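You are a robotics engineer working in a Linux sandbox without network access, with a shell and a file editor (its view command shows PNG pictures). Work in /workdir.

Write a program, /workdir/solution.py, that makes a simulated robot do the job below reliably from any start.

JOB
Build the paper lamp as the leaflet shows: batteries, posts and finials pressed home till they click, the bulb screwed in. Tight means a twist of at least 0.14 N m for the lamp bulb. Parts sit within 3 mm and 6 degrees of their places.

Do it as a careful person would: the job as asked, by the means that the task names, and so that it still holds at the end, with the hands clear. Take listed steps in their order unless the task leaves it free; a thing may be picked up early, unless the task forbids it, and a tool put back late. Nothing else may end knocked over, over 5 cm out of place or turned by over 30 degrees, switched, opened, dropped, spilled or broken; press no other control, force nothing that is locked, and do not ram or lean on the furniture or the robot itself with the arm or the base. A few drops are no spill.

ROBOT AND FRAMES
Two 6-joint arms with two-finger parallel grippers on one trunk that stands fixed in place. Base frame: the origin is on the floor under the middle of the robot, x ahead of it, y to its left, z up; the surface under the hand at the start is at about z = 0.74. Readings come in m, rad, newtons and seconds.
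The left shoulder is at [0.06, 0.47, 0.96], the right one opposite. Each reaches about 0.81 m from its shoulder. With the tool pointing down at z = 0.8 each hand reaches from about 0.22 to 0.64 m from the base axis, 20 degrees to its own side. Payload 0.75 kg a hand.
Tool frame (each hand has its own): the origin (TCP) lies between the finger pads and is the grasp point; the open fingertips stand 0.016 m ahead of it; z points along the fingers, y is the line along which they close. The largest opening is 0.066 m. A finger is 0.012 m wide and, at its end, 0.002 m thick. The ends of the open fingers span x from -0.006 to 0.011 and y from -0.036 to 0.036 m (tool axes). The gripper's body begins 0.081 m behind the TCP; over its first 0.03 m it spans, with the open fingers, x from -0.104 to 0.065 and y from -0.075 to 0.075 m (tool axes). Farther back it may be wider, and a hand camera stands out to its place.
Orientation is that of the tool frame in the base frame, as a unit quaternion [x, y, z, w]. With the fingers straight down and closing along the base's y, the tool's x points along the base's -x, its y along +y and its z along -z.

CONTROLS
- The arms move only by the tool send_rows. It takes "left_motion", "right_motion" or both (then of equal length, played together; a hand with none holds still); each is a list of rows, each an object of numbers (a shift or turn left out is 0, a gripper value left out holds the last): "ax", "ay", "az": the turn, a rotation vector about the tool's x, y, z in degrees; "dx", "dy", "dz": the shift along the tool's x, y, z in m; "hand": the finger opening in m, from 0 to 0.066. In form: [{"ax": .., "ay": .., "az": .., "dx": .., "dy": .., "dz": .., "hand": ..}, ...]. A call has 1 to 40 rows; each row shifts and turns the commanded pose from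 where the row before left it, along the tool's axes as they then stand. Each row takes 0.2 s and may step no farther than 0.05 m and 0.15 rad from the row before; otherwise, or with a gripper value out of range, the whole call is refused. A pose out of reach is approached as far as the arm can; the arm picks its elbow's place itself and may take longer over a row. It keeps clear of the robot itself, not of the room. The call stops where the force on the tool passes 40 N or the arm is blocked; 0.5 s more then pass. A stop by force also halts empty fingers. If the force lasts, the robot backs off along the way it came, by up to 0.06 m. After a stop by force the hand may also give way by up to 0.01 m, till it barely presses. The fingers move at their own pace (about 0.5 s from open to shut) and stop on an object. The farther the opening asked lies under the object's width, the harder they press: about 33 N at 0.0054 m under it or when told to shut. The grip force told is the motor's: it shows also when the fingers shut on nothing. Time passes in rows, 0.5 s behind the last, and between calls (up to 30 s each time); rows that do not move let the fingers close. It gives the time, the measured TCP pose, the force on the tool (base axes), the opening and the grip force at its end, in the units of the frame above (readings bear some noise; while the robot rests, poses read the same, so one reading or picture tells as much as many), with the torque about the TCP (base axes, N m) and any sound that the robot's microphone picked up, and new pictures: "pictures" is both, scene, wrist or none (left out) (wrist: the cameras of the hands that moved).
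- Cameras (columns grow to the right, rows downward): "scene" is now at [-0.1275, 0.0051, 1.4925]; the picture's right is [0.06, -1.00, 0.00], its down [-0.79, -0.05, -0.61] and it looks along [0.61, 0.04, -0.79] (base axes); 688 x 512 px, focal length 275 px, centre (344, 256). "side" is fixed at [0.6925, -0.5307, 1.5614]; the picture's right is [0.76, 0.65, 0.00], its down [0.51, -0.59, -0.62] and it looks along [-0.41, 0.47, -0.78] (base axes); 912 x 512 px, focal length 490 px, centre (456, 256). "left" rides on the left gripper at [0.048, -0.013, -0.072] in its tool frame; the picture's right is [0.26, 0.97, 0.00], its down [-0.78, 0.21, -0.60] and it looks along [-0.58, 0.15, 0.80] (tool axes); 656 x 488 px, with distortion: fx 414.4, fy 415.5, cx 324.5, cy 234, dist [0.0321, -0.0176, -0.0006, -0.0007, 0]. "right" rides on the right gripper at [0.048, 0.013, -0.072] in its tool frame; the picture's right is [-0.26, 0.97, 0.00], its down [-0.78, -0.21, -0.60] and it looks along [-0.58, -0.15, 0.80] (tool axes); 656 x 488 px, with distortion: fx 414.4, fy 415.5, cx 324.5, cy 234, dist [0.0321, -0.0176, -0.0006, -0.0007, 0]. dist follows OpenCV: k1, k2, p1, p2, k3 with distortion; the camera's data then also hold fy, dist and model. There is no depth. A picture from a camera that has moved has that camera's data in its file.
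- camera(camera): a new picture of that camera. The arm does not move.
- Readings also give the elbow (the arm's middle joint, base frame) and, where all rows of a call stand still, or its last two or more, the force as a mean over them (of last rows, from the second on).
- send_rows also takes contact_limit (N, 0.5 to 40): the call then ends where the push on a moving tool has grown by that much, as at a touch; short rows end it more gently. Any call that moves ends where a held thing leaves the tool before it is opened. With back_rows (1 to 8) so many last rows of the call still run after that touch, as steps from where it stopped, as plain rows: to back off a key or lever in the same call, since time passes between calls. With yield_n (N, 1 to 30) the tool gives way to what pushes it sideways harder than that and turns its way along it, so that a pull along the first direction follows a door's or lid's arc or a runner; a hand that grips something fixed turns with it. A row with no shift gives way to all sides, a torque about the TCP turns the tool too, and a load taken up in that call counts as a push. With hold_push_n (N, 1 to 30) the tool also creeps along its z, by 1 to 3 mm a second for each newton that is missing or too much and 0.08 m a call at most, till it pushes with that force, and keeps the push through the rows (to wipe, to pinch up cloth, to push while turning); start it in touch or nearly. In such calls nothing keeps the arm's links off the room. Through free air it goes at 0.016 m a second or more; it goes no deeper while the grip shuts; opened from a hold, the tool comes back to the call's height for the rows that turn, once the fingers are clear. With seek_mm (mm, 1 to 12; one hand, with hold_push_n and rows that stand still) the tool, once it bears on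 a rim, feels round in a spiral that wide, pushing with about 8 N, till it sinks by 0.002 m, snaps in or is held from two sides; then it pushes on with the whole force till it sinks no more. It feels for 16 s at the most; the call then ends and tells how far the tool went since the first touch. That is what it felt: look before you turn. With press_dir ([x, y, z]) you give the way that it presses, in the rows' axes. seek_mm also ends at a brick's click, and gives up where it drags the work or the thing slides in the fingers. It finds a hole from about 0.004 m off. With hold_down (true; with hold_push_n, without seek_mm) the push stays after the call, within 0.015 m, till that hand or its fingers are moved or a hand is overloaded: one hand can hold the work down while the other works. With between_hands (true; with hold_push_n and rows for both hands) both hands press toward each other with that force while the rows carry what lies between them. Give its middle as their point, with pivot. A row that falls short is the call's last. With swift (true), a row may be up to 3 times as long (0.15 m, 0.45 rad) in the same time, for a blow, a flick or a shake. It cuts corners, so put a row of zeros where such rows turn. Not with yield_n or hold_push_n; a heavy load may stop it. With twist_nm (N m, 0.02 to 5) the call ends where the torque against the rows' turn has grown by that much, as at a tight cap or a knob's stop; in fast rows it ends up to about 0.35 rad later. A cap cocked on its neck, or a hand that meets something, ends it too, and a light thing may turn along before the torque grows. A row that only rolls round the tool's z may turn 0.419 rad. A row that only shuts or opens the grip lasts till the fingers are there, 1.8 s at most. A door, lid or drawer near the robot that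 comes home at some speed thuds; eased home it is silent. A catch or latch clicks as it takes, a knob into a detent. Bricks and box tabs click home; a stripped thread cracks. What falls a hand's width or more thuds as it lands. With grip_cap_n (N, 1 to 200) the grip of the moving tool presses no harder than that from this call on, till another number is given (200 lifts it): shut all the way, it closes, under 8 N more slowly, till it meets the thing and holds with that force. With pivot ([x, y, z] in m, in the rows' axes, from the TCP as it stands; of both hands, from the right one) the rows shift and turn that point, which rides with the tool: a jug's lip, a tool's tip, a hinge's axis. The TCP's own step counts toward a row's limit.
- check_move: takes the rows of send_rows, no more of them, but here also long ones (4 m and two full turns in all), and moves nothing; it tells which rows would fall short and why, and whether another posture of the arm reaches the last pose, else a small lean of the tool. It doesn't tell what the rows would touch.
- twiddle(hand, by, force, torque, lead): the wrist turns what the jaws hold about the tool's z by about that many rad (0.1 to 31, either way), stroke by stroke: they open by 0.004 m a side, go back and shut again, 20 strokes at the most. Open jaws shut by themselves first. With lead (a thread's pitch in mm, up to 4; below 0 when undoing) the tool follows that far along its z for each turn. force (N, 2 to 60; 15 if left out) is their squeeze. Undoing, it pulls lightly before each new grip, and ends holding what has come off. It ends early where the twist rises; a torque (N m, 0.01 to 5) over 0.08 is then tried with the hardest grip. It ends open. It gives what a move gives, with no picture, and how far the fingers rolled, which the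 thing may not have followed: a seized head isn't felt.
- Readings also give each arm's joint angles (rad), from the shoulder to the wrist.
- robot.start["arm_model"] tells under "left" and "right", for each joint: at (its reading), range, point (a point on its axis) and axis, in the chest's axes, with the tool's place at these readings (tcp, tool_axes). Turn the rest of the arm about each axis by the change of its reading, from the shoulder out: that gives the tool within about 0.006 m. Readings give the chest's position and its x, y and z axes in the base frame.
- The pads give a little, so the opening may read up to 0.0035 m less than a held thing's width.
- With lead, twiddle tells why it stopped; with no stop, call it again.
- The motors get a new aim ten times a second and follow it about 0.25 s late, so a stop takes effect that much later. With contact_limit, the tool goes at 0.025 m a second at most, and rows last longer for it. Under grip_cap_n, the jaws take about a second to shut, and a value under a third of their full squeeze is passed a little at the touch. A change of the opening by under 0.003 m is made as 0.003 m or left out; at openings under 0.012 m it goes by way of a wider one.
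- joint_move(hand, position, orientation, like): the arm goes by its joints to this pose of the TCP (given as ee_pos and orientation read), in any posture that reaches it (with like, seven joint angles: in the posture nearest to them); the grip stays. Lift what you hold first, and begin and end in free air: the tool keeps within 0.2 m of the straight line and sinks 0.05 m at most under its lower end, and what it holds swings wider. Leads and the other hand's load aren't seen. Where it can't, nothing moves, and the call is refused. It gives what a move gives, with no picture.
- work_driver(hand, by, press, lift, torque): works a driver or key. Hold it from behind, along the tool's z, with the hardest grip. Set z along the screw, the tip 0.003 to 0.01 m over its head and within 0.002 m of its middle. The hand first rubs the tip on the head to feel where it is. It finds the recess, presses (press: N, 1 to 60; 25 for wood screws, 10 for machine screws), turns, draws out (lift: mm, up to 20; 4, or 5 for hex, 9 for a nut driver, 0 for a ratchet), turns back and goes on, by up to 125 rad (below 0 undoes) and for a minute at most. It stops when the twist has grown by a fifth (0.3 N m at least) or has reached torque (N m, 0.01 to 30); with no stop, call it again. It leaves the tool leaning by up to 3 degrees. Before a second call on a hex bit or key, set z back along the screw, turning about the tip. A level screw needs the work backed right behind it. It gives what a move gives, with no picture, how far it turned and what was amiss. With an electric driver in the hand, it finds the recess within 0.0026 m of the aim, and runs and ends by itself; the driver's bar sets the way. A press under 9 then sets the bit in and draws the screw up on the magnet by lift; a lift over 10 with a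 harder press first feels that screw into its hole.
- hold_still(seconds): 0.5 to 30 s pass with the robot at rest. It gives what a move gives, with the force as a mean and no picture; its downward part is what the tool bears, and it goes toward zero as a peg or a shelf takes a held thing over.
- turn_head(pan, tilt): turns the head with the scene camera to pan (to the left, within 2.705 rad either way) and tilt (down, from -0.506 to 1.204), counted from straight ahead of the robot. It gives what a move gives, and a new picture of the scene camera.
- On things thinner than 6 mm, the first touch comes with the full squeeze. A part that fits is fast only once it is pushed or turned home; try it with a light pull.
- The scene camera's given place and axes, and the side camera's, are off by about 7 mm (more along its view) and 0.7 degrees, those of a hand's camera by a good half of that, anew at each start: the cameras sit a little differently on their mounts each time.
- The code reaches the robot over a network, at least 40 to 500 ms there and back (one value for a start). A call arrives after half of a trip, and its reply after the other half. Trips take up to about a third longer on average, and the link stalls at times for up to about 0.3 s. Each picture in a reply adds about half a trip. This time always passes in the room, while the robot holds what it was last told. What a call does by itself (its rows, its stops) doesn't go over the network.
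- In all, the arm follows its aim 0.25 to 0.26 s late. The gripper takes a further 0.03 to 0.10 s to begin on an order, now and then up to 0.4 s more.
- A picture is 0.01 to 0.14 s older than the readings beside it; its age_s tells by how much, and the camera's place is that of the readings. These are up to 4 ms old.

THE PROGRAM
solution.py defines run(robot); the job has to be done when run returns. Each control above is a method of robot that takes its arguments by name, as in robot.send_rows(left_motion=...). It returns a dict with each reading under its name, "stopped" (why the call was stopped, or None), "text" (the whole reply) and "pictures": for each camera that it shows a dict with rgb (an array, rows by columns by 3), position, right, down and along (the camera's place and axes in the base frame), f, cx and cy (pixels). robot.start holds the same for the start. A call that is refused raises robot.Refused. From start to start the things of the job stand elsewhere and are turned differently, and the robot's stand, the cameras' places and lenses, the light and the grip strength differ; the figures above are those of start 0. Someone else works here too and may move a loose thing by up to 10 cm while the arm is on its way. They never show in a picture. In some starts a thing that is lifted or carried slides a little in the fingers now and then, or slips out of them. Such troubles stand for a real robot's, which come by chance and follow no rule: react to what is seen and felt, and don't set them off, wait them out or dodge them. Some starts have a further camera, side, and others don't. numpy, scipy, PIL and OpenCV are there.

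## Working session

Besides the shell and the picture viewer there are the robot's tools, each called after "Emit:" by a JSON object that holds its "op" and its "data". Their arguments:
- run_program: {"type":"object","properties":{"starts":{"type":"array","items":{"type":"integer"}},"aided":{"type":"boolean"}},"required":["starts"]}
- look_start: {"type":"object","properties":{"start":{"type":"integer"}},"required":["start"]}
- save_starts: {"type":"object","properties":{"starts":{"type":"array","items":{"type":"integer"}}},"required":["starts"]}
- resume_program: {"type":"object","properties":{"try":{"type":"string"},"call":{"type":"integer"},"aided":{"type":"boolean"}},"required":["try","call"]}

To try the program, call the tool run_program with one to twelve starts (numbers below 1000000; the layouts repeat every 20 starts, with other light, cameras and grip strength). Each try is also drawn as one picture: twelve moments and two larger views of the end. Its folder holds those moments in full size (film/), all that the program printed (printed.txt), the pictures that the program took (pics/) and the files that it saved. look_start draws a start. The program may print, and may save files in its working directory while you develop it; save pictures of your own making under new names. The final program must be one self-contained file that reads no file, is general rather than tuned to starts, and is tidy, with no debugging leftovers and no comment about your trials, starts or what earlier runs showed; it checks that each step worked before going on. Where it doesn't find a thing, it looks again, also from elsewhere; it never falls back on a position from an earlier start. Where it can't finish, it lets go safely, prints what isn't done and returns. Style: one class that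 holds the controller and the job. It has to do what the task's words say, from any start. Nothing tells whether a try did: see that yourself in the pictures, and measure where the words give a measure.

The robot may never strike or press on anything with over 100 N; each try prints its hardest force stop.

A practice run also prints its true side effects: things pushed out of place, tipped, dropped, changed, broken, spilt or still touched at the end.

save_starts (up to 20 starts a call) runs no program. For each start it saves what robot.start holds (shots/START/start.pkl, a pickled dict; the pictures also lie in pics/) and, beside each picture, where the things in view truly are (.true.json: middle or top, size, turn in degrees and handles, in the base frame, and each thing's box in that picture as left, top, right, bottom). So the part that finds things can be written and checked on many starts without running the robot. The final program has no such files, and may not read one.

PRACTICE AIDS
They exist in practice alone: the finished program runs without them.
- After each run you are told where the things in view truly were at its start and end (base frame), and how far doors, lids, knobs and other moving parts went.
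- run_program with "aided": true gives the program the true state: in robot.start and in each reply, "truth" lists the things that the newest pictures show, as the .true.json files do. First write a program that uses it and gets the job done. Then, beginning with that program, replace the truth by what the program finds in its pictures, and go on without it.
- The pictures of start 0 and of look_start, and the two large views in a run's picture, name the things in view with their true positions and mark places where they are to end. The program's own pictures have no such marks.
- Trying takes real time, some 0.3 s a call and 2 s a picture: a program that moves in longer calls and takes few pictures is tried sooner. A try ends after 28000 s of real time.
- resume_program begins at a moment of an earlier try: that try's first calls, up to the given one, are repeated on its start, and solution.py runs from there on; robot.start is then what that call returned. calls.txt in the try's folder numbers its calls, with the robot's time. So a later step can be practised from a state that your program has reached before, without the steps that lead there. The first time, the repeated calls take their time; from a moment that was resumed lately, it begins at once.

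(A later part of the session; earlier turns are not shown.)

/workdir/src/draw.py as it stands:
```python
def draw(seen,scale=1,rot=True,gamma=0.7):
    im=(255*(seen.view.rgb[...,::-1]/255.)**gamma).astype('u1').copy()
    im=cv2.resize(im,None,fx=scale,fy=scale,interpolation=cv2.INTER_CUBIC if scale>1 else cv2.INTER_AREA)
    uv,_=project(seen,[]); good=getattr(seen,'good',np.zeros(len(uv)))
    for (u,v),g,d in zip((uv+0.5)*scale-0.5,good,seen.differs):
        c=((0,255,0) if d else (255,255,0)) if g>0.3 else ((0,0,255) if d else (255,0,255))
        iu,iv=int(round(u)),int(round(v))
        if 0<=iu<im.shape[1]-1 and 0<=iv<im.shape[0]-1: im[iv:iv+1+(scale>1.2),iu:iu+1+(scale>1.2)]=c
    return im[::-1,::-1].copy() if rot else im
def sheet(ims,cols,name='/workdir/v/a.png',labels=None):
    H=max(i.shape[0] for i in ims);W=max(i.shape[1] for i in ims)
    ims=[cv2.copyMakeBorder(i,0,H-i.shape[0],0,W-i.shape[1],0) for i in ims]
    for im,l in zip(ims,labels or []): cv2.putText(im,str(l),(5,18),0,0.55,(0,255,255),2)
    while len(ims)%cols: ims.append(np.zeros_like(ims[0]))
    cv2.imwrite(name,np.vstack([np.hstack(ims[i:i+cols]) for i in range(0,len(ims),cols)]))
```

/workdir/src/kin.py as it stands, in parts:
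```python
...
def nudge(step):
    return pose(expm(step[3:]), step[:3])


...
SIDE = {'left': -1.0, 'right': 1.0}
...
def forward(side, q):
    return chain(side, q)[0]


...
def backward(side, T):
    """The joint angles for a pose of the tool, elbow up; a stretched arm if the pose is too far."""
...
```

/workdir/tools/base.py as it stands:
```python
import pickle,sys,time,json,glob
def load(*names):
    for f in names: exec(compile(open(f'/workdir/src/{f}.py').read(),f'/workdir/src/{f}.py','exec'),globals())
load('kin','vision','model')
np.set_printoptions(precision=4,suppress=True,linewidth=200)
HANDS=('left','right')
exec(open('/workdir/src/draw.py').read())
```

```bash
cd /workdir; grep -v "REPLY .* None *$" runs/006_start0/dev.txt | cut -c1-200
```

```text
[1 0] kit [0.5044 0.0006 0.7469] 0.8598
[10 15] mount left 0.87 [ 0.6 -0.4  1.2  6.3  0.9  9.6]
[11 15] see 1 left [  8.7  -0.1  17.3  54.1 -21.6 -47. ] [  0.86 815.19]
[11 15] identify roof [ 0.0089 -0.1889  0.0008] [-0.0121 -0.0065  0.9999] 0.825 0.7223 0.9578
[11 15] identify bulb [-0.1713 -0.0949  0.0054] [0.949  0.1259 0.2892] 0.6806 0.9452 0.9381
[11 15] identify battery [-0.1982  0.0554  0.0069] [0.327  0.945  0.0031] 0.9238 0.9574 0.6741
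[11 15] identify battery [-0.1214 -0.0041  0.007 ] [-0.9899 -0.1419  0.001 ] 0.8465 0.8161 1
[11 15] identify finial [-0.0792 -0.1543 -0.    ] [-0.0009  0.0007  1.    ] 0.8845 0.5365 1
[11 15] identify finial [ 0.027  -0.2173  0.    ] [0. 0. 1.] 0 0.1744 0.03627
[11 15] identify finial [ 0.0885 -0.194  -0.    ] [-0.0002  0.0001  1.    ] 1 0.8071 0.3813
[13 21] see 2 left [-3.4 -1.3 -1.7 10.   1.8  9.4] [   0.76 1053.64]
[13 21] identify finial [ 0.0886 -0.194   0.    ] [0.0002 0.0007 1.    ] 1 0.7519 1
[13 21] identify finial [-0.0468 -0.2857 -0.0001] [0.0006 0.001  1.    ] 0.9654 0.6778 1
[13 21] identify finial [ 0.0999 -0.3413  0.009 ] [-0.2505  0.9681 -0.001 ] 0.782 0.8019 1
[15 26] see 3 left [ 0.3 -0.7  0.8 -3.2 -0.7 -4.1] [  0.84 851.43]
[17 30] see 4 left [-0.1 -1.1  0.   1.8 -0.5 -1.1] [   0.87 1017.  ]
[17 30] identify battery [-0.1978  0.0552  0.007 ] [0.3187 0.9479 0.0013] 0.9459 0.9044 1
[19 34] see 5 left [-0.  -0.2 -0.2  0.1  0.7  0.1] [   0.76 1052.89]
[21 36] see 6 left [-0.3  0.3  0.1 -0.8  1.1 -0.1] [  0.83 854.55]
[23 40] see 7 left [ 0.4  0.4 -0.1  0.9  0.  -0.1] [  0.83 753.86]
[31 52] mount right 0.8365 [-2.7  3.   5.5  1.2  6.1 -5.2]
[32 52] see 8 right [-11.2   2.1   6.1  32.2 -12.2 -47.6] [   0.91 1036.39]
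[34 57] see 9 right [ 0.3  1.7 -1.  -0.3  3.6 -2.4] [   0.88 1019.59]
[36 61] see 10 right [-0.3 -0.1  0.   1.  -2.4 -0.6] [  0.93 651.09]
[38 64] see 11 right [-0.4 -0.6 -0.2  0.6 -0.6  0.2] [  0.91 858.82]
[40 68] see 12 right [-0.   0.2  0.  -0.3  0.9 -0.6] [   0.86 1101.74]
[42 71] see 13 right [ 0.   0.3  0.   0.2 -0.9  0.3] [  0.79 776.81]
[42 71] forget finial [ 0.1    -0.3412  0.009 ] 0.2977 23.23
[42 71] identify finial [ 0.0977 -0.3316 -0.    ] [-0.0005  0.0005  1.    ] 1 0.7366 1
[44 74] see 14 right [ 0.1  0.2 -0.1  0.9  0.1  0.8] [  0.85 773.51]
[45 79] roof [  10.2 -190.2    0.3] [-0.  0.  1.]
[45 79] bulb [-171.2  -94.6    5.9] [0.95 0.14 0.29]
[45 79] battery [-121.3   -3.7    7.1] [-0.99 -0.14 -0.  ]
[45 79] finial [ -78.9 -154.2    0.3] [-0.  0.  1.]
[45 79] finial [  88.6 -193.3    0.3] [0. 0. 1.]
[45 79] finial [ -46.8 -284.5    0.2] [0. 0. 1.]
[45 79] battery [-197.8   55.7    6.7] [0.33 0.95 0.01]
[45 79] finial [  97.9 -331.6    0.1] [0. 0. 1.]
[45 79] [20.9  6.  -2.7 -1.3 -5.   3.2 -7.1  0.2  0.5 55.6 23.1 28.4  0.4 -1.1  1.5  0.   0.  -0.   0.   0.  -0. ]
[45 79] [ 13.7   4.4  -2.1  -5.1  -4.6   1.5   3.4   1.6   0.5 -34.7   8.4 -21.5  -0.1  -1.4  -0.1   0.    0.   -0.    0.1  -0.    0.1]
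[45 79] CHECKPOINT surveyed call 45
[46 83] travel left at [-53.8  32.1 231.9] miss [2.9 1.7 1.9] [ 1. -0.  4.] F [-11.7, 11.7, -0.3] T [0.27, 0.21, -0.19] w 0.066 0
[47 85] down left at [-53.5  28.5 202.2] miss [ 3.2 -1.9  2.3] [-2. -9.  1.] F [2.6, -2.0, 7.0] T [0.27, 0.24, -0.23] w 0.066 0
[48 86] down left at [-57.   29.8 190.9] miss [-0.3 -0.6 -2.1] [6. 5. 0.] F [2.7, -1.5, 6.5] T [0.26, 0.25, -0.2] w 0.066 0.1
[49 87] down left at [-57.2  30.  189.1] miss [-0.5 -0.4 -0.9] [-1.  0. -4.] F [9.3, -9.5, -0.6] T [0.15, 0.08, -0.11] w 0.066 0
[50 88] fix left at [-56.   30.  190.1] miss [ 0.7 -0.4  0.1] [-5. -2.  0.] F [0.7, -2.0, -3.4] T [0.2, 0.23, -0.25] w 0.066 0.1
[51 89] fix left at [-56.6  30.8 189.2] miss [ 0.1  0.4 -0.8] [3. 1. 4.] F [-0.8, 0.8, -6.6] T [-0.2, -0.24, 0.2] w 0.066 0
[52 90] fix left at [-57.   30.7 189.7] miss [-0.4  0.2 -0.3] [4. 1. 1.] F [-4.3, 2.9, -6.4] T [-0.14, -0.22, 0.2] w 0.066 0.1
[53 95] travel left at [ -6.4 -43.5 210. ] miss [-0.8  0.4 -2.4] [-0.  1. -2.] F [-8.5, 16.3, 1.5] T [0.04, 0.11, 0.24] w 0.066 0
[54 97] down left at [ -7.4 -46.5 182.5] miss [-1.9 -2.5  0.1] [  3.  -3. -11.] F [-1.4, 1.3, 3.8] T [0.23, -0.15, 0.27] w 0.066 0
[55 98] down left at [ -5.8 -45.3 176.2] miss [-0.2 -1.4  0.8] [ 0. -2. -4.] F [0.6, -3.6, 4.2] T [0.03, 0.0, 0.04] w 0.066 0
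[56 99] down left at [ -4.7 -43.3 170.7] miss [ 0.9  0.6 -1.7] [-0. -2.  2.] F [1.1, -4.1, 4.2] T [0.16, 0.02, 0.32] w 0.066 0.2
[57 100] fix left at [ -5.7 -43.5 169.9] miss [-0.1  0.4 -2.6] [3. 0. 1.] F [1.3, -1.1, -5.3] T [-0.16, 0.13, -0.3] w 0.066 0
[58 101] fix left at [ -5.8 -44.1 171.1] miss [-0.2 -0.2 -1.3] [ 2. -1.  1.] F [-2.6, 3.3, -4.4] T [0.1, -0.1, 0.08] w 0.066 0.1
[59 102] fix left at [ -5.5 -43.3 168.9] miss [ 0.1  0.6 -3.5] [ 2.  7. -6.] F [5.7, -9.7, -6.1] T [-0.05, -0.01, -0.13] w 0.066 0
[60 111] travel left at [-25.6  -1.4 284. ] miss [ 0.8  0.4 -3.5] [ 6.  5. -1.] F [-1.0, 0.0, -7.9] T [-0.13, -0.26, -0.15] w 0.066 0.1
[61 112] down left at [-26.6  -1.5 258.4] miss [-0.3  0.2  0.9] [-7.  5.  5.] F [15.8, -25.4, 5.2] T [0.2, 0.3, 0.11] w 0.066 0.1
[62 113] down left at [-26.4  -2.7 253.7] miss [-0.1 -0.9  3.2] [-8. -2. -2.] F [5.7, -6.4, 6.6] T [0.2, 0.27, 0.11] w 0.066 0.1
[63 114] down left at [-26.3  -3.1 251.5] miss [ 0.  -1.4  4. ] [-8. -1. -1.] F [2.6, -3.6, 7.0] T [0.26, 0.25, 0.14] w 0.066 0.1
[64 115] fix left at [-26.   -1.2 245.8] miss [ 0.3  0.5 -1.7] [4. 0. 1.] F [1.6, -3.3, 6.6] T [0.21, 0.25, 0.11] w 0.066 0.1
[65 116] fix left at [-26.4  -2.7 247.6] miss [-0.1 -0.9  0.1] [ 0. -1. -4.] F [-3.4, 6.0, -8.0] T [-0.14, -0.14, -0.06] w 0.066 0
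[66 118] fix left at [-25.4  -1.9 247.7] miss [ 0.9 -0.2  0.2] [ 1. -3. -2.] F [13.9, -20.7, 3.1] T [0.0, 0.08, -0.03] w 0.066 0
[67 121] travel left at [-25.  -37.6 280.5] miss [ 1.8  3.2 -5.5] [9. 7. 5.] F [20.5, -18.0, 2.6] T [0.25, 0.16, -0.27] w 0.066 0
[68 122] down left at [-27.3 -39.2 256.6] miss [-0.5  1.5  0.5] [-1. -4. -0.] F [3.6, -2.1, 5.7] T [0.16, 0.03, -0.13] w 0.066 0.1
[69 124] down left at [-27.3 -39.6 245.7] miss [-0.6  1.1 -3.4] [ 0. -0. -1.] F [3.5, -2.5, 6.2] T [0.21, 0.17, -0.27] w 0.066 0
[70 125] down left at [-27.7 -39.4 242.6] miss [-0.9  1.3 -3.4] [2. 7. 1.] F [-9.0, 8.8, 0.6] T [-0.19, -0.1, 0.25] w 0.066 0.1
[71 126] fix left at [-26.9 -40.  242.9] miss [-0.1  0.7 -3.2] [ 9. 10.  2.] F [-10.8, 11.8, -0.2] T [0.07, 0.07, -0.13] w 0.066 0.2
[72 127] fix left at [-26.7 -40.7 242.3] miss [ 0.1  0.  -3.8] [3. 4. 3.] F [18.0, -15.3, -0.8] T [0.24, 0.16, -0.32] w 0.066 0
[73 128] fix left at [-27.9 -40.6 241.8] miss [-1.2  0.1 -4.3] [ 7.  8. -1.] F [-2.6, 1.8, -7.4] T [-0.16, -0.1, 0.24] w 0.066 0
[74 132] travel left at [-52.9  18.  269. ] miss [-0.3  1.1 -1.8] [14. -2.  7.] F [7.6, -14.1, -1.5] T [-0.07, 0.12, 0.02] w 0.066 0.1
[75 134] down left at [-51.9  16.5 246.7] miss [ 0.7 -0.4  5.9] [ -1. -15.   4.] F [1.4, -4.0, 5.7] T [0.17, 0.15, 0.25] w 0.066 0.1
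[76 135] down left at [-52.8  17.6 236. ] miss [-0.3  0.7  2.1] [-10.  -6.   5.] F [0.6, -2.7, 5.7] T [0.22, 0.0, 0.24] w 0.066 0.1
[77 136] down left at [-52.8  17.4 229.1] miss [-0.3  0.4 -1.7] [0. 5. 1.] F [-9.0, 17.1, -1.9] T [0.24, -0.07, 0.25] w 0.066 0.2
[78 138] fix left at [-52.2  16.8 231.3] miss [ 0.4 -0.1  0.5] [-1.  1.  2.] F [-2.9, 5.8, -5.9] T [-0.24, -0.06, -0.24] w 0.066 0.1
[79 139] fix left at [-52.6  16.3 231.4] miss [-0.1 -0.7  0.6] [-1. -4. -0.] F [8.0, -17.4, 2.0] T [0.21, 0.12, 0.33] w 0.066 0.1
[80 140] fix left at [-52.7  16.5 229.7] miss [-0.1 -0.4 -1.2] [-0. -2. -3.] F [8.2, -18.7, 0.2] T [0.24, -0.01, 0.3] w 0.066 0
[82 149] travel right at [  0.8   1.6 256.9] miss [-0.3  0.3 -1. ] [-10.  -3.   1.] F [-15.5, -16.4, -3.4] T [-0.27, 0.38, 0.01] w 0.066 0.1
[83 151] down right at [  1.3   2.8 228.2] miss [0.1 1.5 0.3] [-5. -6.  6.] F [1.4, 2.7, 6.0] T [-0.35, 0.23, 0.03] w 0.066 0
[84 152] down right at [  1.    1.1 219.2] miss [-0.1 -0.3 -1.7] [-0.  6. -1.] F [12.2, 13.4, 2.1] T [-0.3, 0.15, 0.05] w 0.066 0
[85 153] down right at [  1.5   0.4 217.9] miss [ 0.4 -1.  -0. ] [-2.  3. -1.] F [14.0, 13.1, 3.7] T [-0.25, 0.33, 0.04] w 0.066 0
[86 154] fix right at [  0.6   1.4 216.1] miss [-0.5  0.1 -1.8] [2. 2. 5.] F [12.5, 12.6, 2.0] T [-0.41, 0.28, 0.04] w 0.066 0
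[87 155] fix right at [  1.3   0.8 216.2] miss [ 0.1 -0.5 -1.7] [-6. -6.  5.] F [-2.5, -4.3, -6.9] T [0.26, -0.18, -0.04] w 0.066 0.1
[88 156] fix right at [  1.7   1.4 219.5] miss [0.5 0.1 1.6] [ 2. -1. -1.] F [-4.2, -3.1, -7.0] T [0.2, -0.34, -0.01] w 0.066 0
[89 159] travel right at [ 34.4 -35.7 256.5] miss [-0.1  1.3 -7.8] [-3.  5. -4.] F [12.7, 17.8, -2.1] T [-0.18, 0.14, -0.33] w 0.066 0
[90 161] down right at [ 35.7 -37.9 242.6] miss [ 1.3 -0.9  8.3] [11. -9. -3.] F [0.0, 1.5, 6.0] T [-0.15, 0.05, -0.4] w 0.066 0
[91 162] down right at [ 34.7 -36.8 227.5] miss [0.2 0.2 0.2] [-2. -4.  0.] F [0.8, 0.4, 5.9] T [-0.14, 0.07, -0.28] w 0.066 0.2
[92 163] down right at [ 34.5 -37.5 223.4] miss [ 0.  -0.5 -0.9] [-3. -3.  4.] F [-1.5, 1.6, 5.2] T [-0.16, 0.07, -0.37] w 0.066 0.1
[93 164] fix right at [ 34.6 -36.7 223.9] miss [ 0.2  0.3 -0.4] [-5.  2.  2.] F [-10.0, -14.7, 0.6] T [0.17, -0.06, 0.34] w 0.066 0.1
[94 166] fix right at [ 33.4 -35.3 223.9] miss [-1.1  1.7 -0.5] [ 4. -2.  0.] F [10.0, 12.1, -2.2] T [-0.15, 0.03, -0.27] w 0.066 0
[95 167] fix right at [ 32.8 -35.5 222.3] miss [-1.7  1.5 -2. ] [ 1. -0.  4.] F [4.1, 4.9, -3.7] T [0.12, -0.05, 0.23] w 0.066 0.1
[96 168] travel right at [ 56.3 -42.  223.7] miss [ 0.7 -0.1  1. ] [-0.  1. -0.] F [-13.3, -13.2, 0.1] T [-0.23, 0.03, -0.14] w 0.066 0
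[97 170] down right at [ 55.2 -41.4 192.8] miss [-0.4  0.5  0.1] [ 1. -0. -1.] F [1.0, 1.6, 5.6] T [-0.23, 0.18, -0.32] w 0.066 0.1
[98 171] down right at [ 55.7 -42.7 185.8] miss [ 0.1 -0.8  0.1] [ 5. -0. -1.] F [0.7, 1.8, 5.6] T [-0.26, 0.15, -0.33] w 0.066 0.2
[99 172] down right at [ 56.4 -42.  182.1] miss [ 0.8 -0.1 -0.6] [-0.  3.  1.] F [-11.3, -14.7, 2.2] T [0.3, -0.07, 0.27] w 0.066 0.1
[100 173] fix right at [ 55.1 -41.8 180.1] miss [-0.6  0.1 -2.6] [-2.  3. -4.] F [11.9, 11.9, -3.2] T [0.25, -0.05, 0.21] w 0.066 0.2
[101 174] fix right at [ 54.9 -41.8 179.2] miss [-0.7  0.1 -3.5] [-5.  2.  2.] F [7.1, 10.3, -4.5] T [-0.31, 0.03, -0.28] w 0.066 0
[102 176] fix right at [ 55.8 -42.9 179.7] miss [ 0.1 -1.  -3. ] [-3.  5. -2.] F [1.3, -0.1, -7.8] T [0.22, -0.16, 0.33] w 0.066 0
[103 180] travel right at [-58.3  20.2 280. ] miss [-1.2 -0.6  0.5] [ 1. -3.  5.] F [0.0, 1.3, -7.9] T [0.11, -0.32, -0.21] w 0.066 0
[104 182] down right at [-56.5  21.1 259.8] miss [ 0.6  0.2 10.3] [ 15. -16.  11.] F [0.8, 1.5, 6.4] T [-0.28, 0.21, 0.22] w 0.066 0.1
[105 183] down right at [-57.1  21.6 242.8] miss [-0.   0.8  0.3] [ 6.  5. -8.] F [1.0, 0.1, 5.1] T [-0.14, 0.33, 0.22] w 0.066 0.1
[106 184] down right at [-56.4  20.8 239.3] miss [ 0.7 -0.  -0.2] [ 1. -3. -3.] F [2.1, 1.5, 5.4] T [-0.14, 0.33, 0.22] w 0.066 0.1
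[107 185] fix right at [-56.3  20.6 239.1] miss [ 0.7 -0.3 -0.4] [ 3. -1. -1.] F [-13.5, -12.5, -2.6] T [0.11, -0.35, -0.17] w 0.066 0.1
[108 186] fix right at [-56.7  20.6 239.9] miss [ 0.4 -0.2  0.4] [-2. -1. -3.] F [-14.1, -14.1, -2.2] T [0.26, -0.21, -0.24] w 0.066 0.1
[109 187] fix right at [-59.3  20.1 236.3] miss [-2.2 -0.7 -3.2] [-5.  8.  6.] F [-6.5, -6.4, 1.9] T [0.05, -0.21, -0.08] w 0.066 0
[110 190] travel right at [-29.4  32.4 187.6] miss [1.2 0.1 0.1] [ 0.  0. -0.] F [1.8, 1.2, 5.6] T [0.11, 0.08, 0.37] w 0.066 0
[111 192] down right at [-31.2  33.1 155.9] miss [-0.7  0.8 -1.6] [ 2. -0.  1.] F [0.8, 1.4, 5.1] T [-0.27, -0.17, -0.32] w 0.066 0.1
[112 193] down right at [-31.4  32.5 148.8] miss [-0.9  0.2 -1.8] [2. 3. 0.] F [0.7, 2.2, 5.1] T [-0.3, -0.15, -0.3] w 0.066 0.1
[113 194] down right at [-29.9  31.4 146.2] miss [ 0.6 -0.8 -1.3] [-0. -0. -1.] F [-9.4, -9.5, 4.4] T [0.13, 0.07, 0.31] w 0.066 0.1
[114 195] fix right at [-29.4  31.4 146.5] miss [ 1.1 -0.8 -1.1] [-6.  2. -1.] F [-1.4, -3.4, -4.4] T [0.12, 0.02, 0.31] w 0.066 0.1
[115 196] fix right at [-30.3  33.3 147.9] miss [0.2 1.1 0.4] [ 3. -3. -2.] F [11.1, 10.0, -3.5] T [-0.08, -0.08, -0.02] w 0.066 0.2
[116 197] fix right at [-31.7  31.9 145.2] miss [-1.2 -0.3 -2.3] [-0.  0. -1.] F [10.8, 11.2, -5.2] T [-0.29, -0.11, -0.29] w 0.066 0.1
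[118 208] every row is in reach
[119 210] stretch 0.57 [ 0.595   0.7135  0.5744  0.      0.8987 -0.002 ]
[120 211] stretch 0.54 [ 0.6025  0.7325  0.5346 -0.0049  0.903   0.007 ]
[121 212] stretch 0.51 [0.6003 0.7486 0.5037 0.0021 0.9006 0.003 ]
[122 213] stretch 0.48 [ 0.5993  0.7734  0.454   0.0001  0.905  -0.003 ]
[123 214] stretch 0.45 [ 0.6002  0.7857  0.4361 -0.002   0.8979  0.    ]
[124 215] stretch 0.42 [ 0.6025  0.7992  0.4126 -0.0029  0.9039  0.005 ]
[125 216] stretch 0.39 [ 0.5964  0.8198  0.367   0.0169  0.9055 -0.01  ]
[126 217] stretch 0.36 [ 0.5978  0.8343  0.3286 -0.0018  0.9082 -0.002 ]
[127 218] stretch 0.33 [0.6011 0.8698 0.3134 0.0022 0.901  0.002 ]
[128 220] stretch 0.3 [ 0.6009  0.8752  0.2622 -0.0028  0.912  -0.005 ]
[129 221] stretch 0.27 [ 0.6007  0.87    0.3073 -0.0049  0.8823  0.005 ]
[130 222] stretch 0.24 [ 0.5992  0.8809  0.2447  0.007   0.8984 -0.003 ]
[131 223] stretch 0.21 [ 0.5993  0.8847  0.2364  0.0051  0.8819 -0.003 ]
[131 223] cpu 10.5 real 278 MB 166
```

```bash
cd /workdir; for s in 17 5; do grep -E "roof|bulb|battery|finial|mount|kit|Trace|Error" runs/006_start$s/dev.txt | grep -v identify | cut -c1-150; done; cat > tools/servo.py <<'E'
exec(open('/workdir/tools/base.py').read())
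L=pickle.load(open(f'/workdir/runs/006_start0/log.pkl','rb'))
L=[l for l in L if 'rows' in l]
for l in L[22:58]:
    s=SIDE[l['h']]; T=forward(s,l['aim0'])
    for r in l['rows']:
        d=np.array([r.get(k,0) for k in('dx','dy','dz','ax','ay','az')],float); d[3:]=np.radians(d[3:]); T=T@nudge(d)
    aim=backward(s,T)
    print(len(l['rows']),'daim',((aim-l['aim0'])*1e3).round(0).clip(-99,99),'dq',((l['q']-l['q0'])*1e3).round(0).clip(-99,99),'lag',((aim-l['q'])*1e3).round(0))
E
python3 tools/servo.py
```

```text
[1 0] kit [ 0.6006 -0.0022  0.7455] 0.8341
[10 12] mount left 0.851 [-3.9  2.5 -4.2  3.   3.5 -3.1]
[31 46] mount right 0.8721 [-1.2  1.2  1.4  0.3  0.9 -6.2]
[45 76] battery [-104.3  -77.3    7. ] [0.3  0.95 0.01]
[45 76] roof [  31.2 -152.4    0.1] [-0.  0.  1.]
[45 76] bulb [-93.9   7.2   5.3] [-0.58 -0.75  0.31]
[45 76] finial [ -68.8 -197.4   -0. ] [0. 0. 1.]
[45 76] battery [-227.6  -20.4    7. ] [ 0.94 -0.34 -0.  ]
[45 76] finial [ -66.9 -239.4    0.1] [ 0.01 -0.    1.  ]
[45 76] finial [  -2.6 -358.7    0.3] [ 0. -0.  1.]
[45 76] finial [  74.9 -401.6   -0. ] [-0. -0.  1.]
[1 0] kit [0.5013 0.0094 0.7479] 0.8582
[10 17] mount left 0.8647 [ 3.4 -0.1 -3.9 -2.5  4.4 -0.6]
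[15 28] forget finial [ 0.012  -0.1251  0.0088] 0.3408 31.94
[31 56] mount right 0.875 [-3.   3.3 -5.6  0.9 -0.   6.6]
[45 89] bulb [-155.   -60.7    0.6] [0.   0.01 1.  ]
[45 89] battery [-181.9   73.5    6.8] [ 0.18 -0.98  0.  ]
[45 89] finial [   7.6 -116.4   -0.1] [0.   0.01 1.  ]
[45 89] battery [-150.9  128.1    6.9] [-0.73 -0.68  0.  ]
[45 89] roof [  24.3 -232.6    0.2] [-0.  0.  1.]
[45 89] finial [ -54.7 -399.     0. ] [-0.  0.  1.]
[45 89] finial [   0.6 -329.8   -0.1] [-0. -0.  1.]
[45 89] finial [ -10.4 -379.    -0.2] [-0.  0.  1.]
6 daim [-99. -99.  99.  99.  99. -99.] dq [-99. -88.  99.  99.  99. -99.] lag [ -4. -21.   0.  -5.   8.   6.]
15 daim [ 99. -99. -99. -99.  99. -99.] dq [ 99. -99. -99. -99.  99. -99.] lag [ -9.  -8. -15.   4.  13. -13.]
17 daim [ 22.  99. -99.  99. -99. -99.] dq [ 13.  99. -99.  99. -99. -99.] lag [  9.  16.   0.   9. -14.  -9.]
4 daim [  6.  33.  68.  63. -79. -79.] dq [  6.  38.  46.  56. -80. -75.] lag [ 3. 12. 23. 12. -5. -9.]
1 daim [ -0.   9.  25.  23. -16. -24.] dq [  2.   9.  20.  14. -11. -13.] lag [  1.  12.  13.  13. -10. -15.]
1 daim [ -6. -30.   9.  16. -11. -19.] dq [ -2.   0.  10.  21. -11. -26.] lag [ -3. -19.   7.  -1.  -6.   3.]
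1 daim [  0.  -2. -16.  -8.   0.   9.] dq [-1. -1.  0.  4. -5. -2.] lag [ -2. -18.  -9. -13.  -1.  14.]
1 daim [ 6. -1. -1. -9. 11.  9.] dq [  2.  -1.  -0. -16.   3.  18.] lag [  2. -17.  -9.   3.   7.  -4.]
1 daim [-6.  0. -1.  8.  2. -9.] dq [ 0. -0. -2. -2.  4.  0.] lag [ -4. -17.  -7.  13.   3. -13.]
20 daim [ 99.  99. -99. -99. -99. -99.] dq [ 99.  99. -99. -99. -99. -99.] lag [  3.  17. -17.   8.   0. -18.]
3 daim [  0.  41.  40. -99. -33.  99.] dq [  3.  42.  22. -99. -32.  99.] lag [-0. 16. 10. -5. -1. 13.]
1 daim [ -6.  10.   8. -33.  -6.  44.] dq [ -2.  10.   4. -31.  -3.  38.] lag [-4. 16. 12. -6. -4. 10.]
1 daim [ -1.   5.   7. -16.  -2.  21.] dq [ -2.   6.   9. -30.  -2.  35.] lag [ -2.  14.   6.  10.  -4. -10.]
1 daim [  6. -34. -16.  14.  11. -14.] dq [ 2.  0.  0.  7.  2. -7.] lag [  3. -20. -10.  11.   5. -12.]
1 daim [ -6.  -3.  -2.   7. -11.  -7.] dq [ 1. -1. -2.  3.  1. -3.] lag [ -4. -20.  -8.   8.  -7.  -9.]
1 daim [-1. -3. 16.  4. -2. -4.] dq [ -5.  -0.   4.  11. -12. -11.] lag [  0. -19.   4.  -3.   4.   2.]
37 daim [-26. -50. -99.  99.  99.  99.] dq [-24. -44. -99.  99.  99.  99.] lag [ -1. -22.  -8.   2.   4.   8.]
3 daim [  6. -17.  99. -26. -99.  49.] dq [  1. -20.  99. -14. -99.  53.] lag [  4. -14.   7. -10.  -5.   1.]
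1 daim [  2.  34.  24. -11. -22.  10.] dq [  1.  -1.  20.  -7. -24.   5.] lag [ 3. 20. 11. -8. -3.  6.]
1 daim [ 0.  4. 13. -6. -9.  6.] dq [ 0.  3.  3. -1. -4.  3.] lag [ 3. 18. 18. -9. -8.  7.]
1 daim [ 0.  1. 10. -5. -3.  3.] dq [-0.  3. 11. -7. -2.  4.] lag [ 3. 15.  7. -2. -6.  3.]
1 daim [  0. -34. -16.   8.  -1.  -9.] dq [ 1. -0. -4.  3. -1. -5.] lag [  2. -19.  -5.   3.  -5.  -1.]
1 daim [-6. -2. 16. -8. -0.  9.] dq [-1.  0. -0. -3. -0.  1.] lag [ -2. -19.  11.  -2.  -5.   7.]
13 daim [-99. -19.  80.  99. -99. -99.] dq [-99. -18.  93.  99. -99. -99.] lag [  2. -18.  -4.   6.  -4.  -3.]
3 daim [  6.  49.  74.  61. -57. -91.] dq [  4.   7.  74.  66. -60. -99.] lag [ 4. 24. -4. -1. -1.  6.]
1 daim [  1.  12.  15.  15. -12. -20.] dq [  0.  11.  17.  19. -14. -26.] lag [ 4. 19. -6. -6.  1. 10.]
1 daim [  1.   4. -10.  -3.   6.   6.] dq [-0.  3.  4.  4. -1.  0.] lag [  4.  18. -20. -11.   7.  10.]
1 daim [  1.   1. -12.  -7.   2.   6.] dq [  1.   5. -14. -16.   7.  19.] lag [ 3. 13. -7.  5.  1. -9.]
1 daim [  0. -34.  16.   9. -11. -13.] dq [  1.  -0.   6.  11.  -9. -15.] lag [  2. -21.   3.   2.  -1.  -3.]
1 daim [ -0.  -4. -16.  -8.  11.   9.] dq [ 1. -0. -1. -4.  6.  5.] lag [  2. -21. -12.  -2.   4.   1.]
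18 daim [ 99. -99.  41. -99.  99. -99.] dq [ 99. -99.  21. -99.  99. -99.] lag [ -0. -24.  12.   4.  -9.  -6.]
3 daim [ -6.  45.  75. -34. -77.  80.] dq [  0.   9.  67. -39. -68.  75.] lag [ -6.  19.  16.   9. -14.   0.]
2 daim [ -3.   8.  23.   5. -22.  17.] dq [ -2.   1.  31.  -3. -26.  28.] lag [ -4.  24.   0.  12.  -2. -11.]
1 daim [ -1.   9. -10.   4.  -6.  -8.] dq [-2. 10.  0.  9. -3. -9.] lag [ -2.  16. -10.  -1.  -5.  -4.]
1 daim [  6. -34.  -2.  -8.  11.   9.] dq [ 0.  1. -7. -2.  4. -1.] lag [  4. -18.  -3.  -7.   2.   6.]
1 daim [  1.  -1.  16.  -3. -11.   2.] dq [ 2. -1.  3. -7. -3.  5.] lag [  1. -18.   9.   0.  -6.   1.]
```

```bash
cd /workdir; cat > tools/servo.py <<'E'
exec(open('/workdir/tools/base.py').read())
import matplotlib; matplotlib.use('Agg'); import matplotlib.pyplot as plt
fig,ax=plt.subplots(6,2,figsize=(18,12))
for c,(st,h) in enumerate(((0,'left'),(17,'right'))):
    L=pickle.load(open(f'/workdir/runs/006_start{st}/log.pkl','rb'))
    L=[l for l in L if 'rows' in l and l['h']==h][:48]
    s=SIDE[h]; T=forward(s,L[0]['aim0']); out=[]
    for l in L:
        a0=backward(s,T)
        for r in l['rows']:
            d=np.array([r.get(k,0) for k in('dx','dy','dz','ax','ay','az')],float); d[3:]=np.radians(d[3:]); T=T@nudge(d)
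        aim=backward(s,T); out.append((aim-a0,l['q']-l['q0'],aim-l['q']))
    out=np.array(out)*1e3
    for j in range(6):
        ax[j,c].plot(out[:,2,j],'k.-'); ax[j,c].plot(out[:,0,j].clip(-30,30),'r.'); ax[j,c].plot(out[:,1,j].clip(-30,30),'bx'); ax[j,c].grid()
plt.tight_layout(); plt.savefig('v/a.png',dpi=80)
E
python3 tools/servo.py
```

```text
Traceback (most recent call last):
  File "/workdir/tools/servo.py", line 2, in <module>
    import matplotlib; matplotlib.use('Agg'); import matplotlib.pyplot as plt
    ^^^^^^^^^^^^^^^^^
ModuleNotFoundError: No module named 'matplotlib'
```

View /workdir/v/a.png

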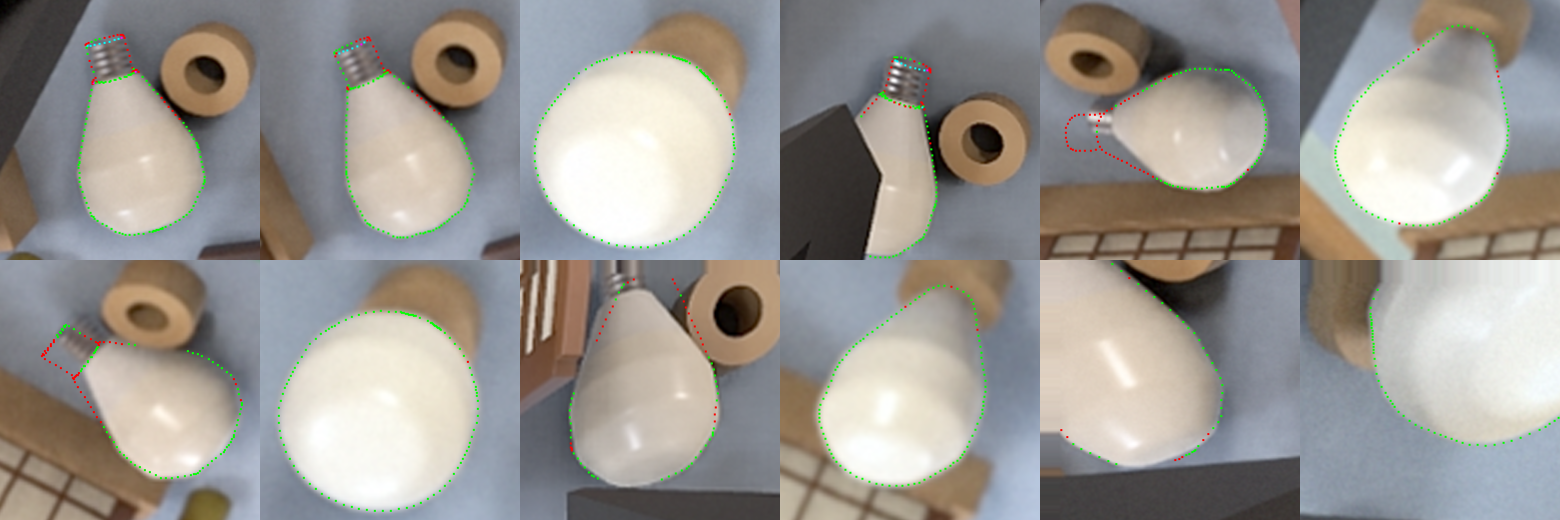

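```bash
cd /workdir; cat > tools/servo.py <<'E'
exec(open('/workdir/tools/base.py').read())
for c,(st,h) in enumerate(((17,'right'),)):
    L=pickle.load(open(f'/workdir/runs/006_start{st}/log.pkl','rb'))
    L=[l for l in L if 'rows' in l and l['h']==h][:48]
    s=SIDE[h]; T=forward(s,L[0]['aim0']); out=[]
    for l in L:
        a0=backward(s,T)
        for r in l['rows']:
            d=np.array([r.get(k,0) for k in('dx','dy','dz','ax','ay','az')],float); d[3:]=np.radians(d[3:]); T=T@nudge(d)
        aim=backward(s,T); out.append((aim-a0,l['q']-l['q0'],aim-l['q']))
        f=lambda v:' '.join(f'{x:4.0f}' for x in (v*1e3).clip(-99,99))
        print(f"{len(l['rows']):2d}",'daim',f(out[-1][0]),' dq',f(out[-1][1]),' lag',f(out[-1][2]),' pos',f((T-forward(s,l['q']))[:3,3]))
E
python3 tools/servo.py
```

```text
 6 daim   33  -99   99    4   75  -99  dq   33  -99   99    3   69  -99  lag    0   -6    5    1    4   -5  pos   -2   -2   -0
10 daim  -99   99  -99   99   51  -99  dq  -99   99  -99   99   41  -99  lag   -1   16  -18    2    9   -2  pos    2    1   -3
 1 daim    0    0    0    0    0    0  dq    1   13  -21    0   14    0  lag   -2    2    3    2   -5   -2  pos    1   -0   -2
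 1 daim    0    0    0    0    0    0  dq   -1    2   -1   -2   -0   -2  lag   -1    2    5    4   -4   -2  pos    0    0   -2
 1 daim    0    0    0    0    0    0  dq   -0    0    1   -3    0    0  lag   -2    2    4    8   -4   -4  pos   -0    1   -2
18 daim   99   77   99  -99  -99  -99  dq   99   74   99  -99  -99  -99  lag    3    6   10   -8  -16   -2  pos   -0    1   -6
24 daim   99  -48   77   99  -99   99  dq   99   -4   71   99  -99   99  lag    2  -34    4    6   -8    7  pos   -0    3   21
 6 daim    9  -99   99   99   31   99  dq   11  -99   99   99   28   99  lag    2  -33   12   15   -5    1  pos   -4   -0   15
 8 daim  -99  -99   99   99   99   29  dq  -99  -99   99   99   94   20  lag    1  -16    2   -6    4   13  pos   -2   -1    5
 5 daim   12   99   83   99  -99  -99  dq   14   99   77   99  -99  -99  lag    5   15    3   -5  -14   -1  pos    1    1   -8
10 daim  -99  -99   99   99   99  -99  dq  -99  -84   99   99   99  -99  lag    1  -22    7    7   -7  -10  pos   -2   -0    7
24 daim   99  -99  -99  -99   99  -99  dq   99  -99  -99  -99   99  -99  lag    2   -3  -13   -5    6   -5  pos    0   -0    5
24 daim  -99   99  -99   99  -99  -99  dq  -99   99  -99   99  -99  -99  lag   -3    5   -2   11   -7   -9  pos    3   -1   -1
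 3 daim   -1   42   44   99  -29  -99  dq   -1   45   21   89  -26  -99  lag   -4    3   20   26  -10  -19  pos    1   -3   -8
 1 daim   -1  -23   27   35   -7  -35  dq   -1   -1   41   53  -13  -47  lag   -4  -20    6    9   -4   -7  pos    3   -2   12
 1 daim    0   35  -15  -10    9    3  dq   -0    7    1    3    0   -9  lag   -3    9   -9   -4    5    5  pos    2   -1   -3
 1 daim    6  -34  -13  -13    3   11  dq    1    1  -29  -42    8   42  lag    2  -26    7   25   -0  -26  pos   -1    2   18
 1 daim   -6   -6   16   30  -11  -31  dq   -1   -0    5   35   -6  -42  lag   -3  -32   17   20   -5  -15  pos    2   -2   17
 1 daim   -0   -6   10   -8   11   12  dq   -1    0   17    7    1   -2  lag   -3  -38   11    5    6   -1  pos    0   -1   22
38 daim   66  -99  -99  -99   99   99  dq   62  -99  -99  -99   99   99  lag    1  -36    5   -0   -9    2  pos   -1    0   22
 4 daim    0   44   98   22  -99  -35  dq    1    2   87   18  -95  -32  lag    1    6   16    3  -16   -0  pos   -1    0   -8
 2 daim   -6   13   16   -4  -27   -6  dq   -1    8   31   -0  -42   -7  lag   -3   11    1   -1   -0    1  pos    1   -2   -8
 1 daim    6    7   -9    9    7    6  dq    1    6   -1    5    5    6  lag    2   12   -8    3    2    1  pos   -0    2   -5
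 1 daim   -0    1   -7   -8    2   -9  dq    1    3   -7    0    4   -7  lag    1   10   -8   -6    1   -1  pos    1    1   -4
 1 daim   -6  -34    1   -4  -11    9  dq   -2    0   -2   -7   -4    5  lag   -3  -24   -6   -3   -7    3  pos    4    0   19
 1 daim    6   -2   16    8   11    0  dq    0    1    5    5    0    0  lag    3  -27    4   -0    4    3  pos   -2    1   15
43 daim  -99   99  -99   99  -57  -99  dq  -99   99  -99   99  -46  -99  lag   -3    4    0    9   -6  -14  pos    2   -1   -2
 4 daim    6   27   64   52  -53  -79  dq    3   24   55   47  -51  -77  lag   -0    8   10   14   -8  -16  pos   -1   -0   -7
 1 daim   -6    8   13   17  -14  -19  dq   -2    8   17   26  -17  -28  lag   -4    8    6    5   -5   -7  pos    1   -3   -7
 1 daim   -1    4    3   -5   -5    2  dq   -1    5    0   -5   -1    0  lag   -4    6    9    5   -8   -5  pos    1   -3   -7
 1 daim   -0  -35    1    1   -0    1  dq   -1   -0    3    0   -2    0  lag   -3  -28    7    5   -6   -4  pos    3   -1   17
 1 daim    6   -3  -16   -0   10    1  dq    2    0   -2    5    0   -7  lag    1  -31   -7    0    4    4  pos    1    2   24
 1 daim   -6   -3   -1   -5    2    8  dq   -1   -1  -11  -12    8   19  lag   -4  -33    3    8   -2   -6  pos    3   -1   22
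 4 daim   86  -99   99   85  -99   99  dq   81  -99   99   93  -99   99  lag    2  -35    3   -0   -5    1  pos   -1    0   23
 3 daim    0   74   29   99  -36  -99  dq    1   28   27   99  -38  -99  lag    1   11    5   24   -3  -20  pos   -1   -0   -9
 2 daim   -6   22    5   76   -6  -75  dq   -1   24    3   73   -6  -72  lag   -4    9    7   27   -3  -23  pos    1   -3   -8
 1 daim    0    5    2   29    9  -29  dq   -1    6    3   28    2  -22  lag   -3    7    7   27    4  -30  pos   -0   -2   -7
 1 daim    0  -34  -15    5  -11  -11  dq   -2    0    0   30   -0  -44  lag   -2  -27   -9    2   -7    3  pos    4    0   23
 1 daim    6   -4   -2  -29   -1   36  dq    2   -1   -6  -45    1   59  lag    2  -30   -5   18   -9  -20  pos    2    2   24
 1 daim    0   -3   16   17   -2  -23  dq    1    0    5   28   -4  -38  lag    2  -33    6    7   -6   -5  pos    0    0   20
 9 daim  -20  -99  -99  -99   99   99  dq  -19  -99  -99  -99   99   99  lag   -0  -34  -13   -8    6   12  pos   -1   -2   28
 3 daim    6   48   85   67  -85  -78  dq    2    3   70   65  -75  -71  lag    4   11    2   -6   -4    5  pos   -1    2   -8
 2 daim    2   16   15   17  -17  -19  dq    5   17   12    5  -14   -7  lag    2   10    5    6   -7   -7  pos   -1    1   -8
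 1 daim   -6    2    8   14   -9  -20  dq   -1    6    2   16   -4  -19  lag   -3    6   10    3  -12   -8  pos    2   -2   -7
 1 daim   -1  -34    6   -8   -5   -1  dq   -2   -0    9   -4  -10   -6  lag   -1  -28    7   -1   -8   -3  pos    0   -2   17
 1 daim    6   -4  -16    8   11    9  dq    3   -0   -1    9    2    2  lag    2  -32   -8   -2    2    4  pos   -1    1   25
 1 daim   -6   -4   -3   -8    3    3  dq   -5   -1   -6   -0   10    0  lag    0  -34   -6  -10   -5    7  pos    1   -1   26
19 daim   99  -99   99  -99   99   99  dq   99  -99   99  -99   99   99  lag    5   -6   -1   -9   11    7  pos   -2   -3    1
```

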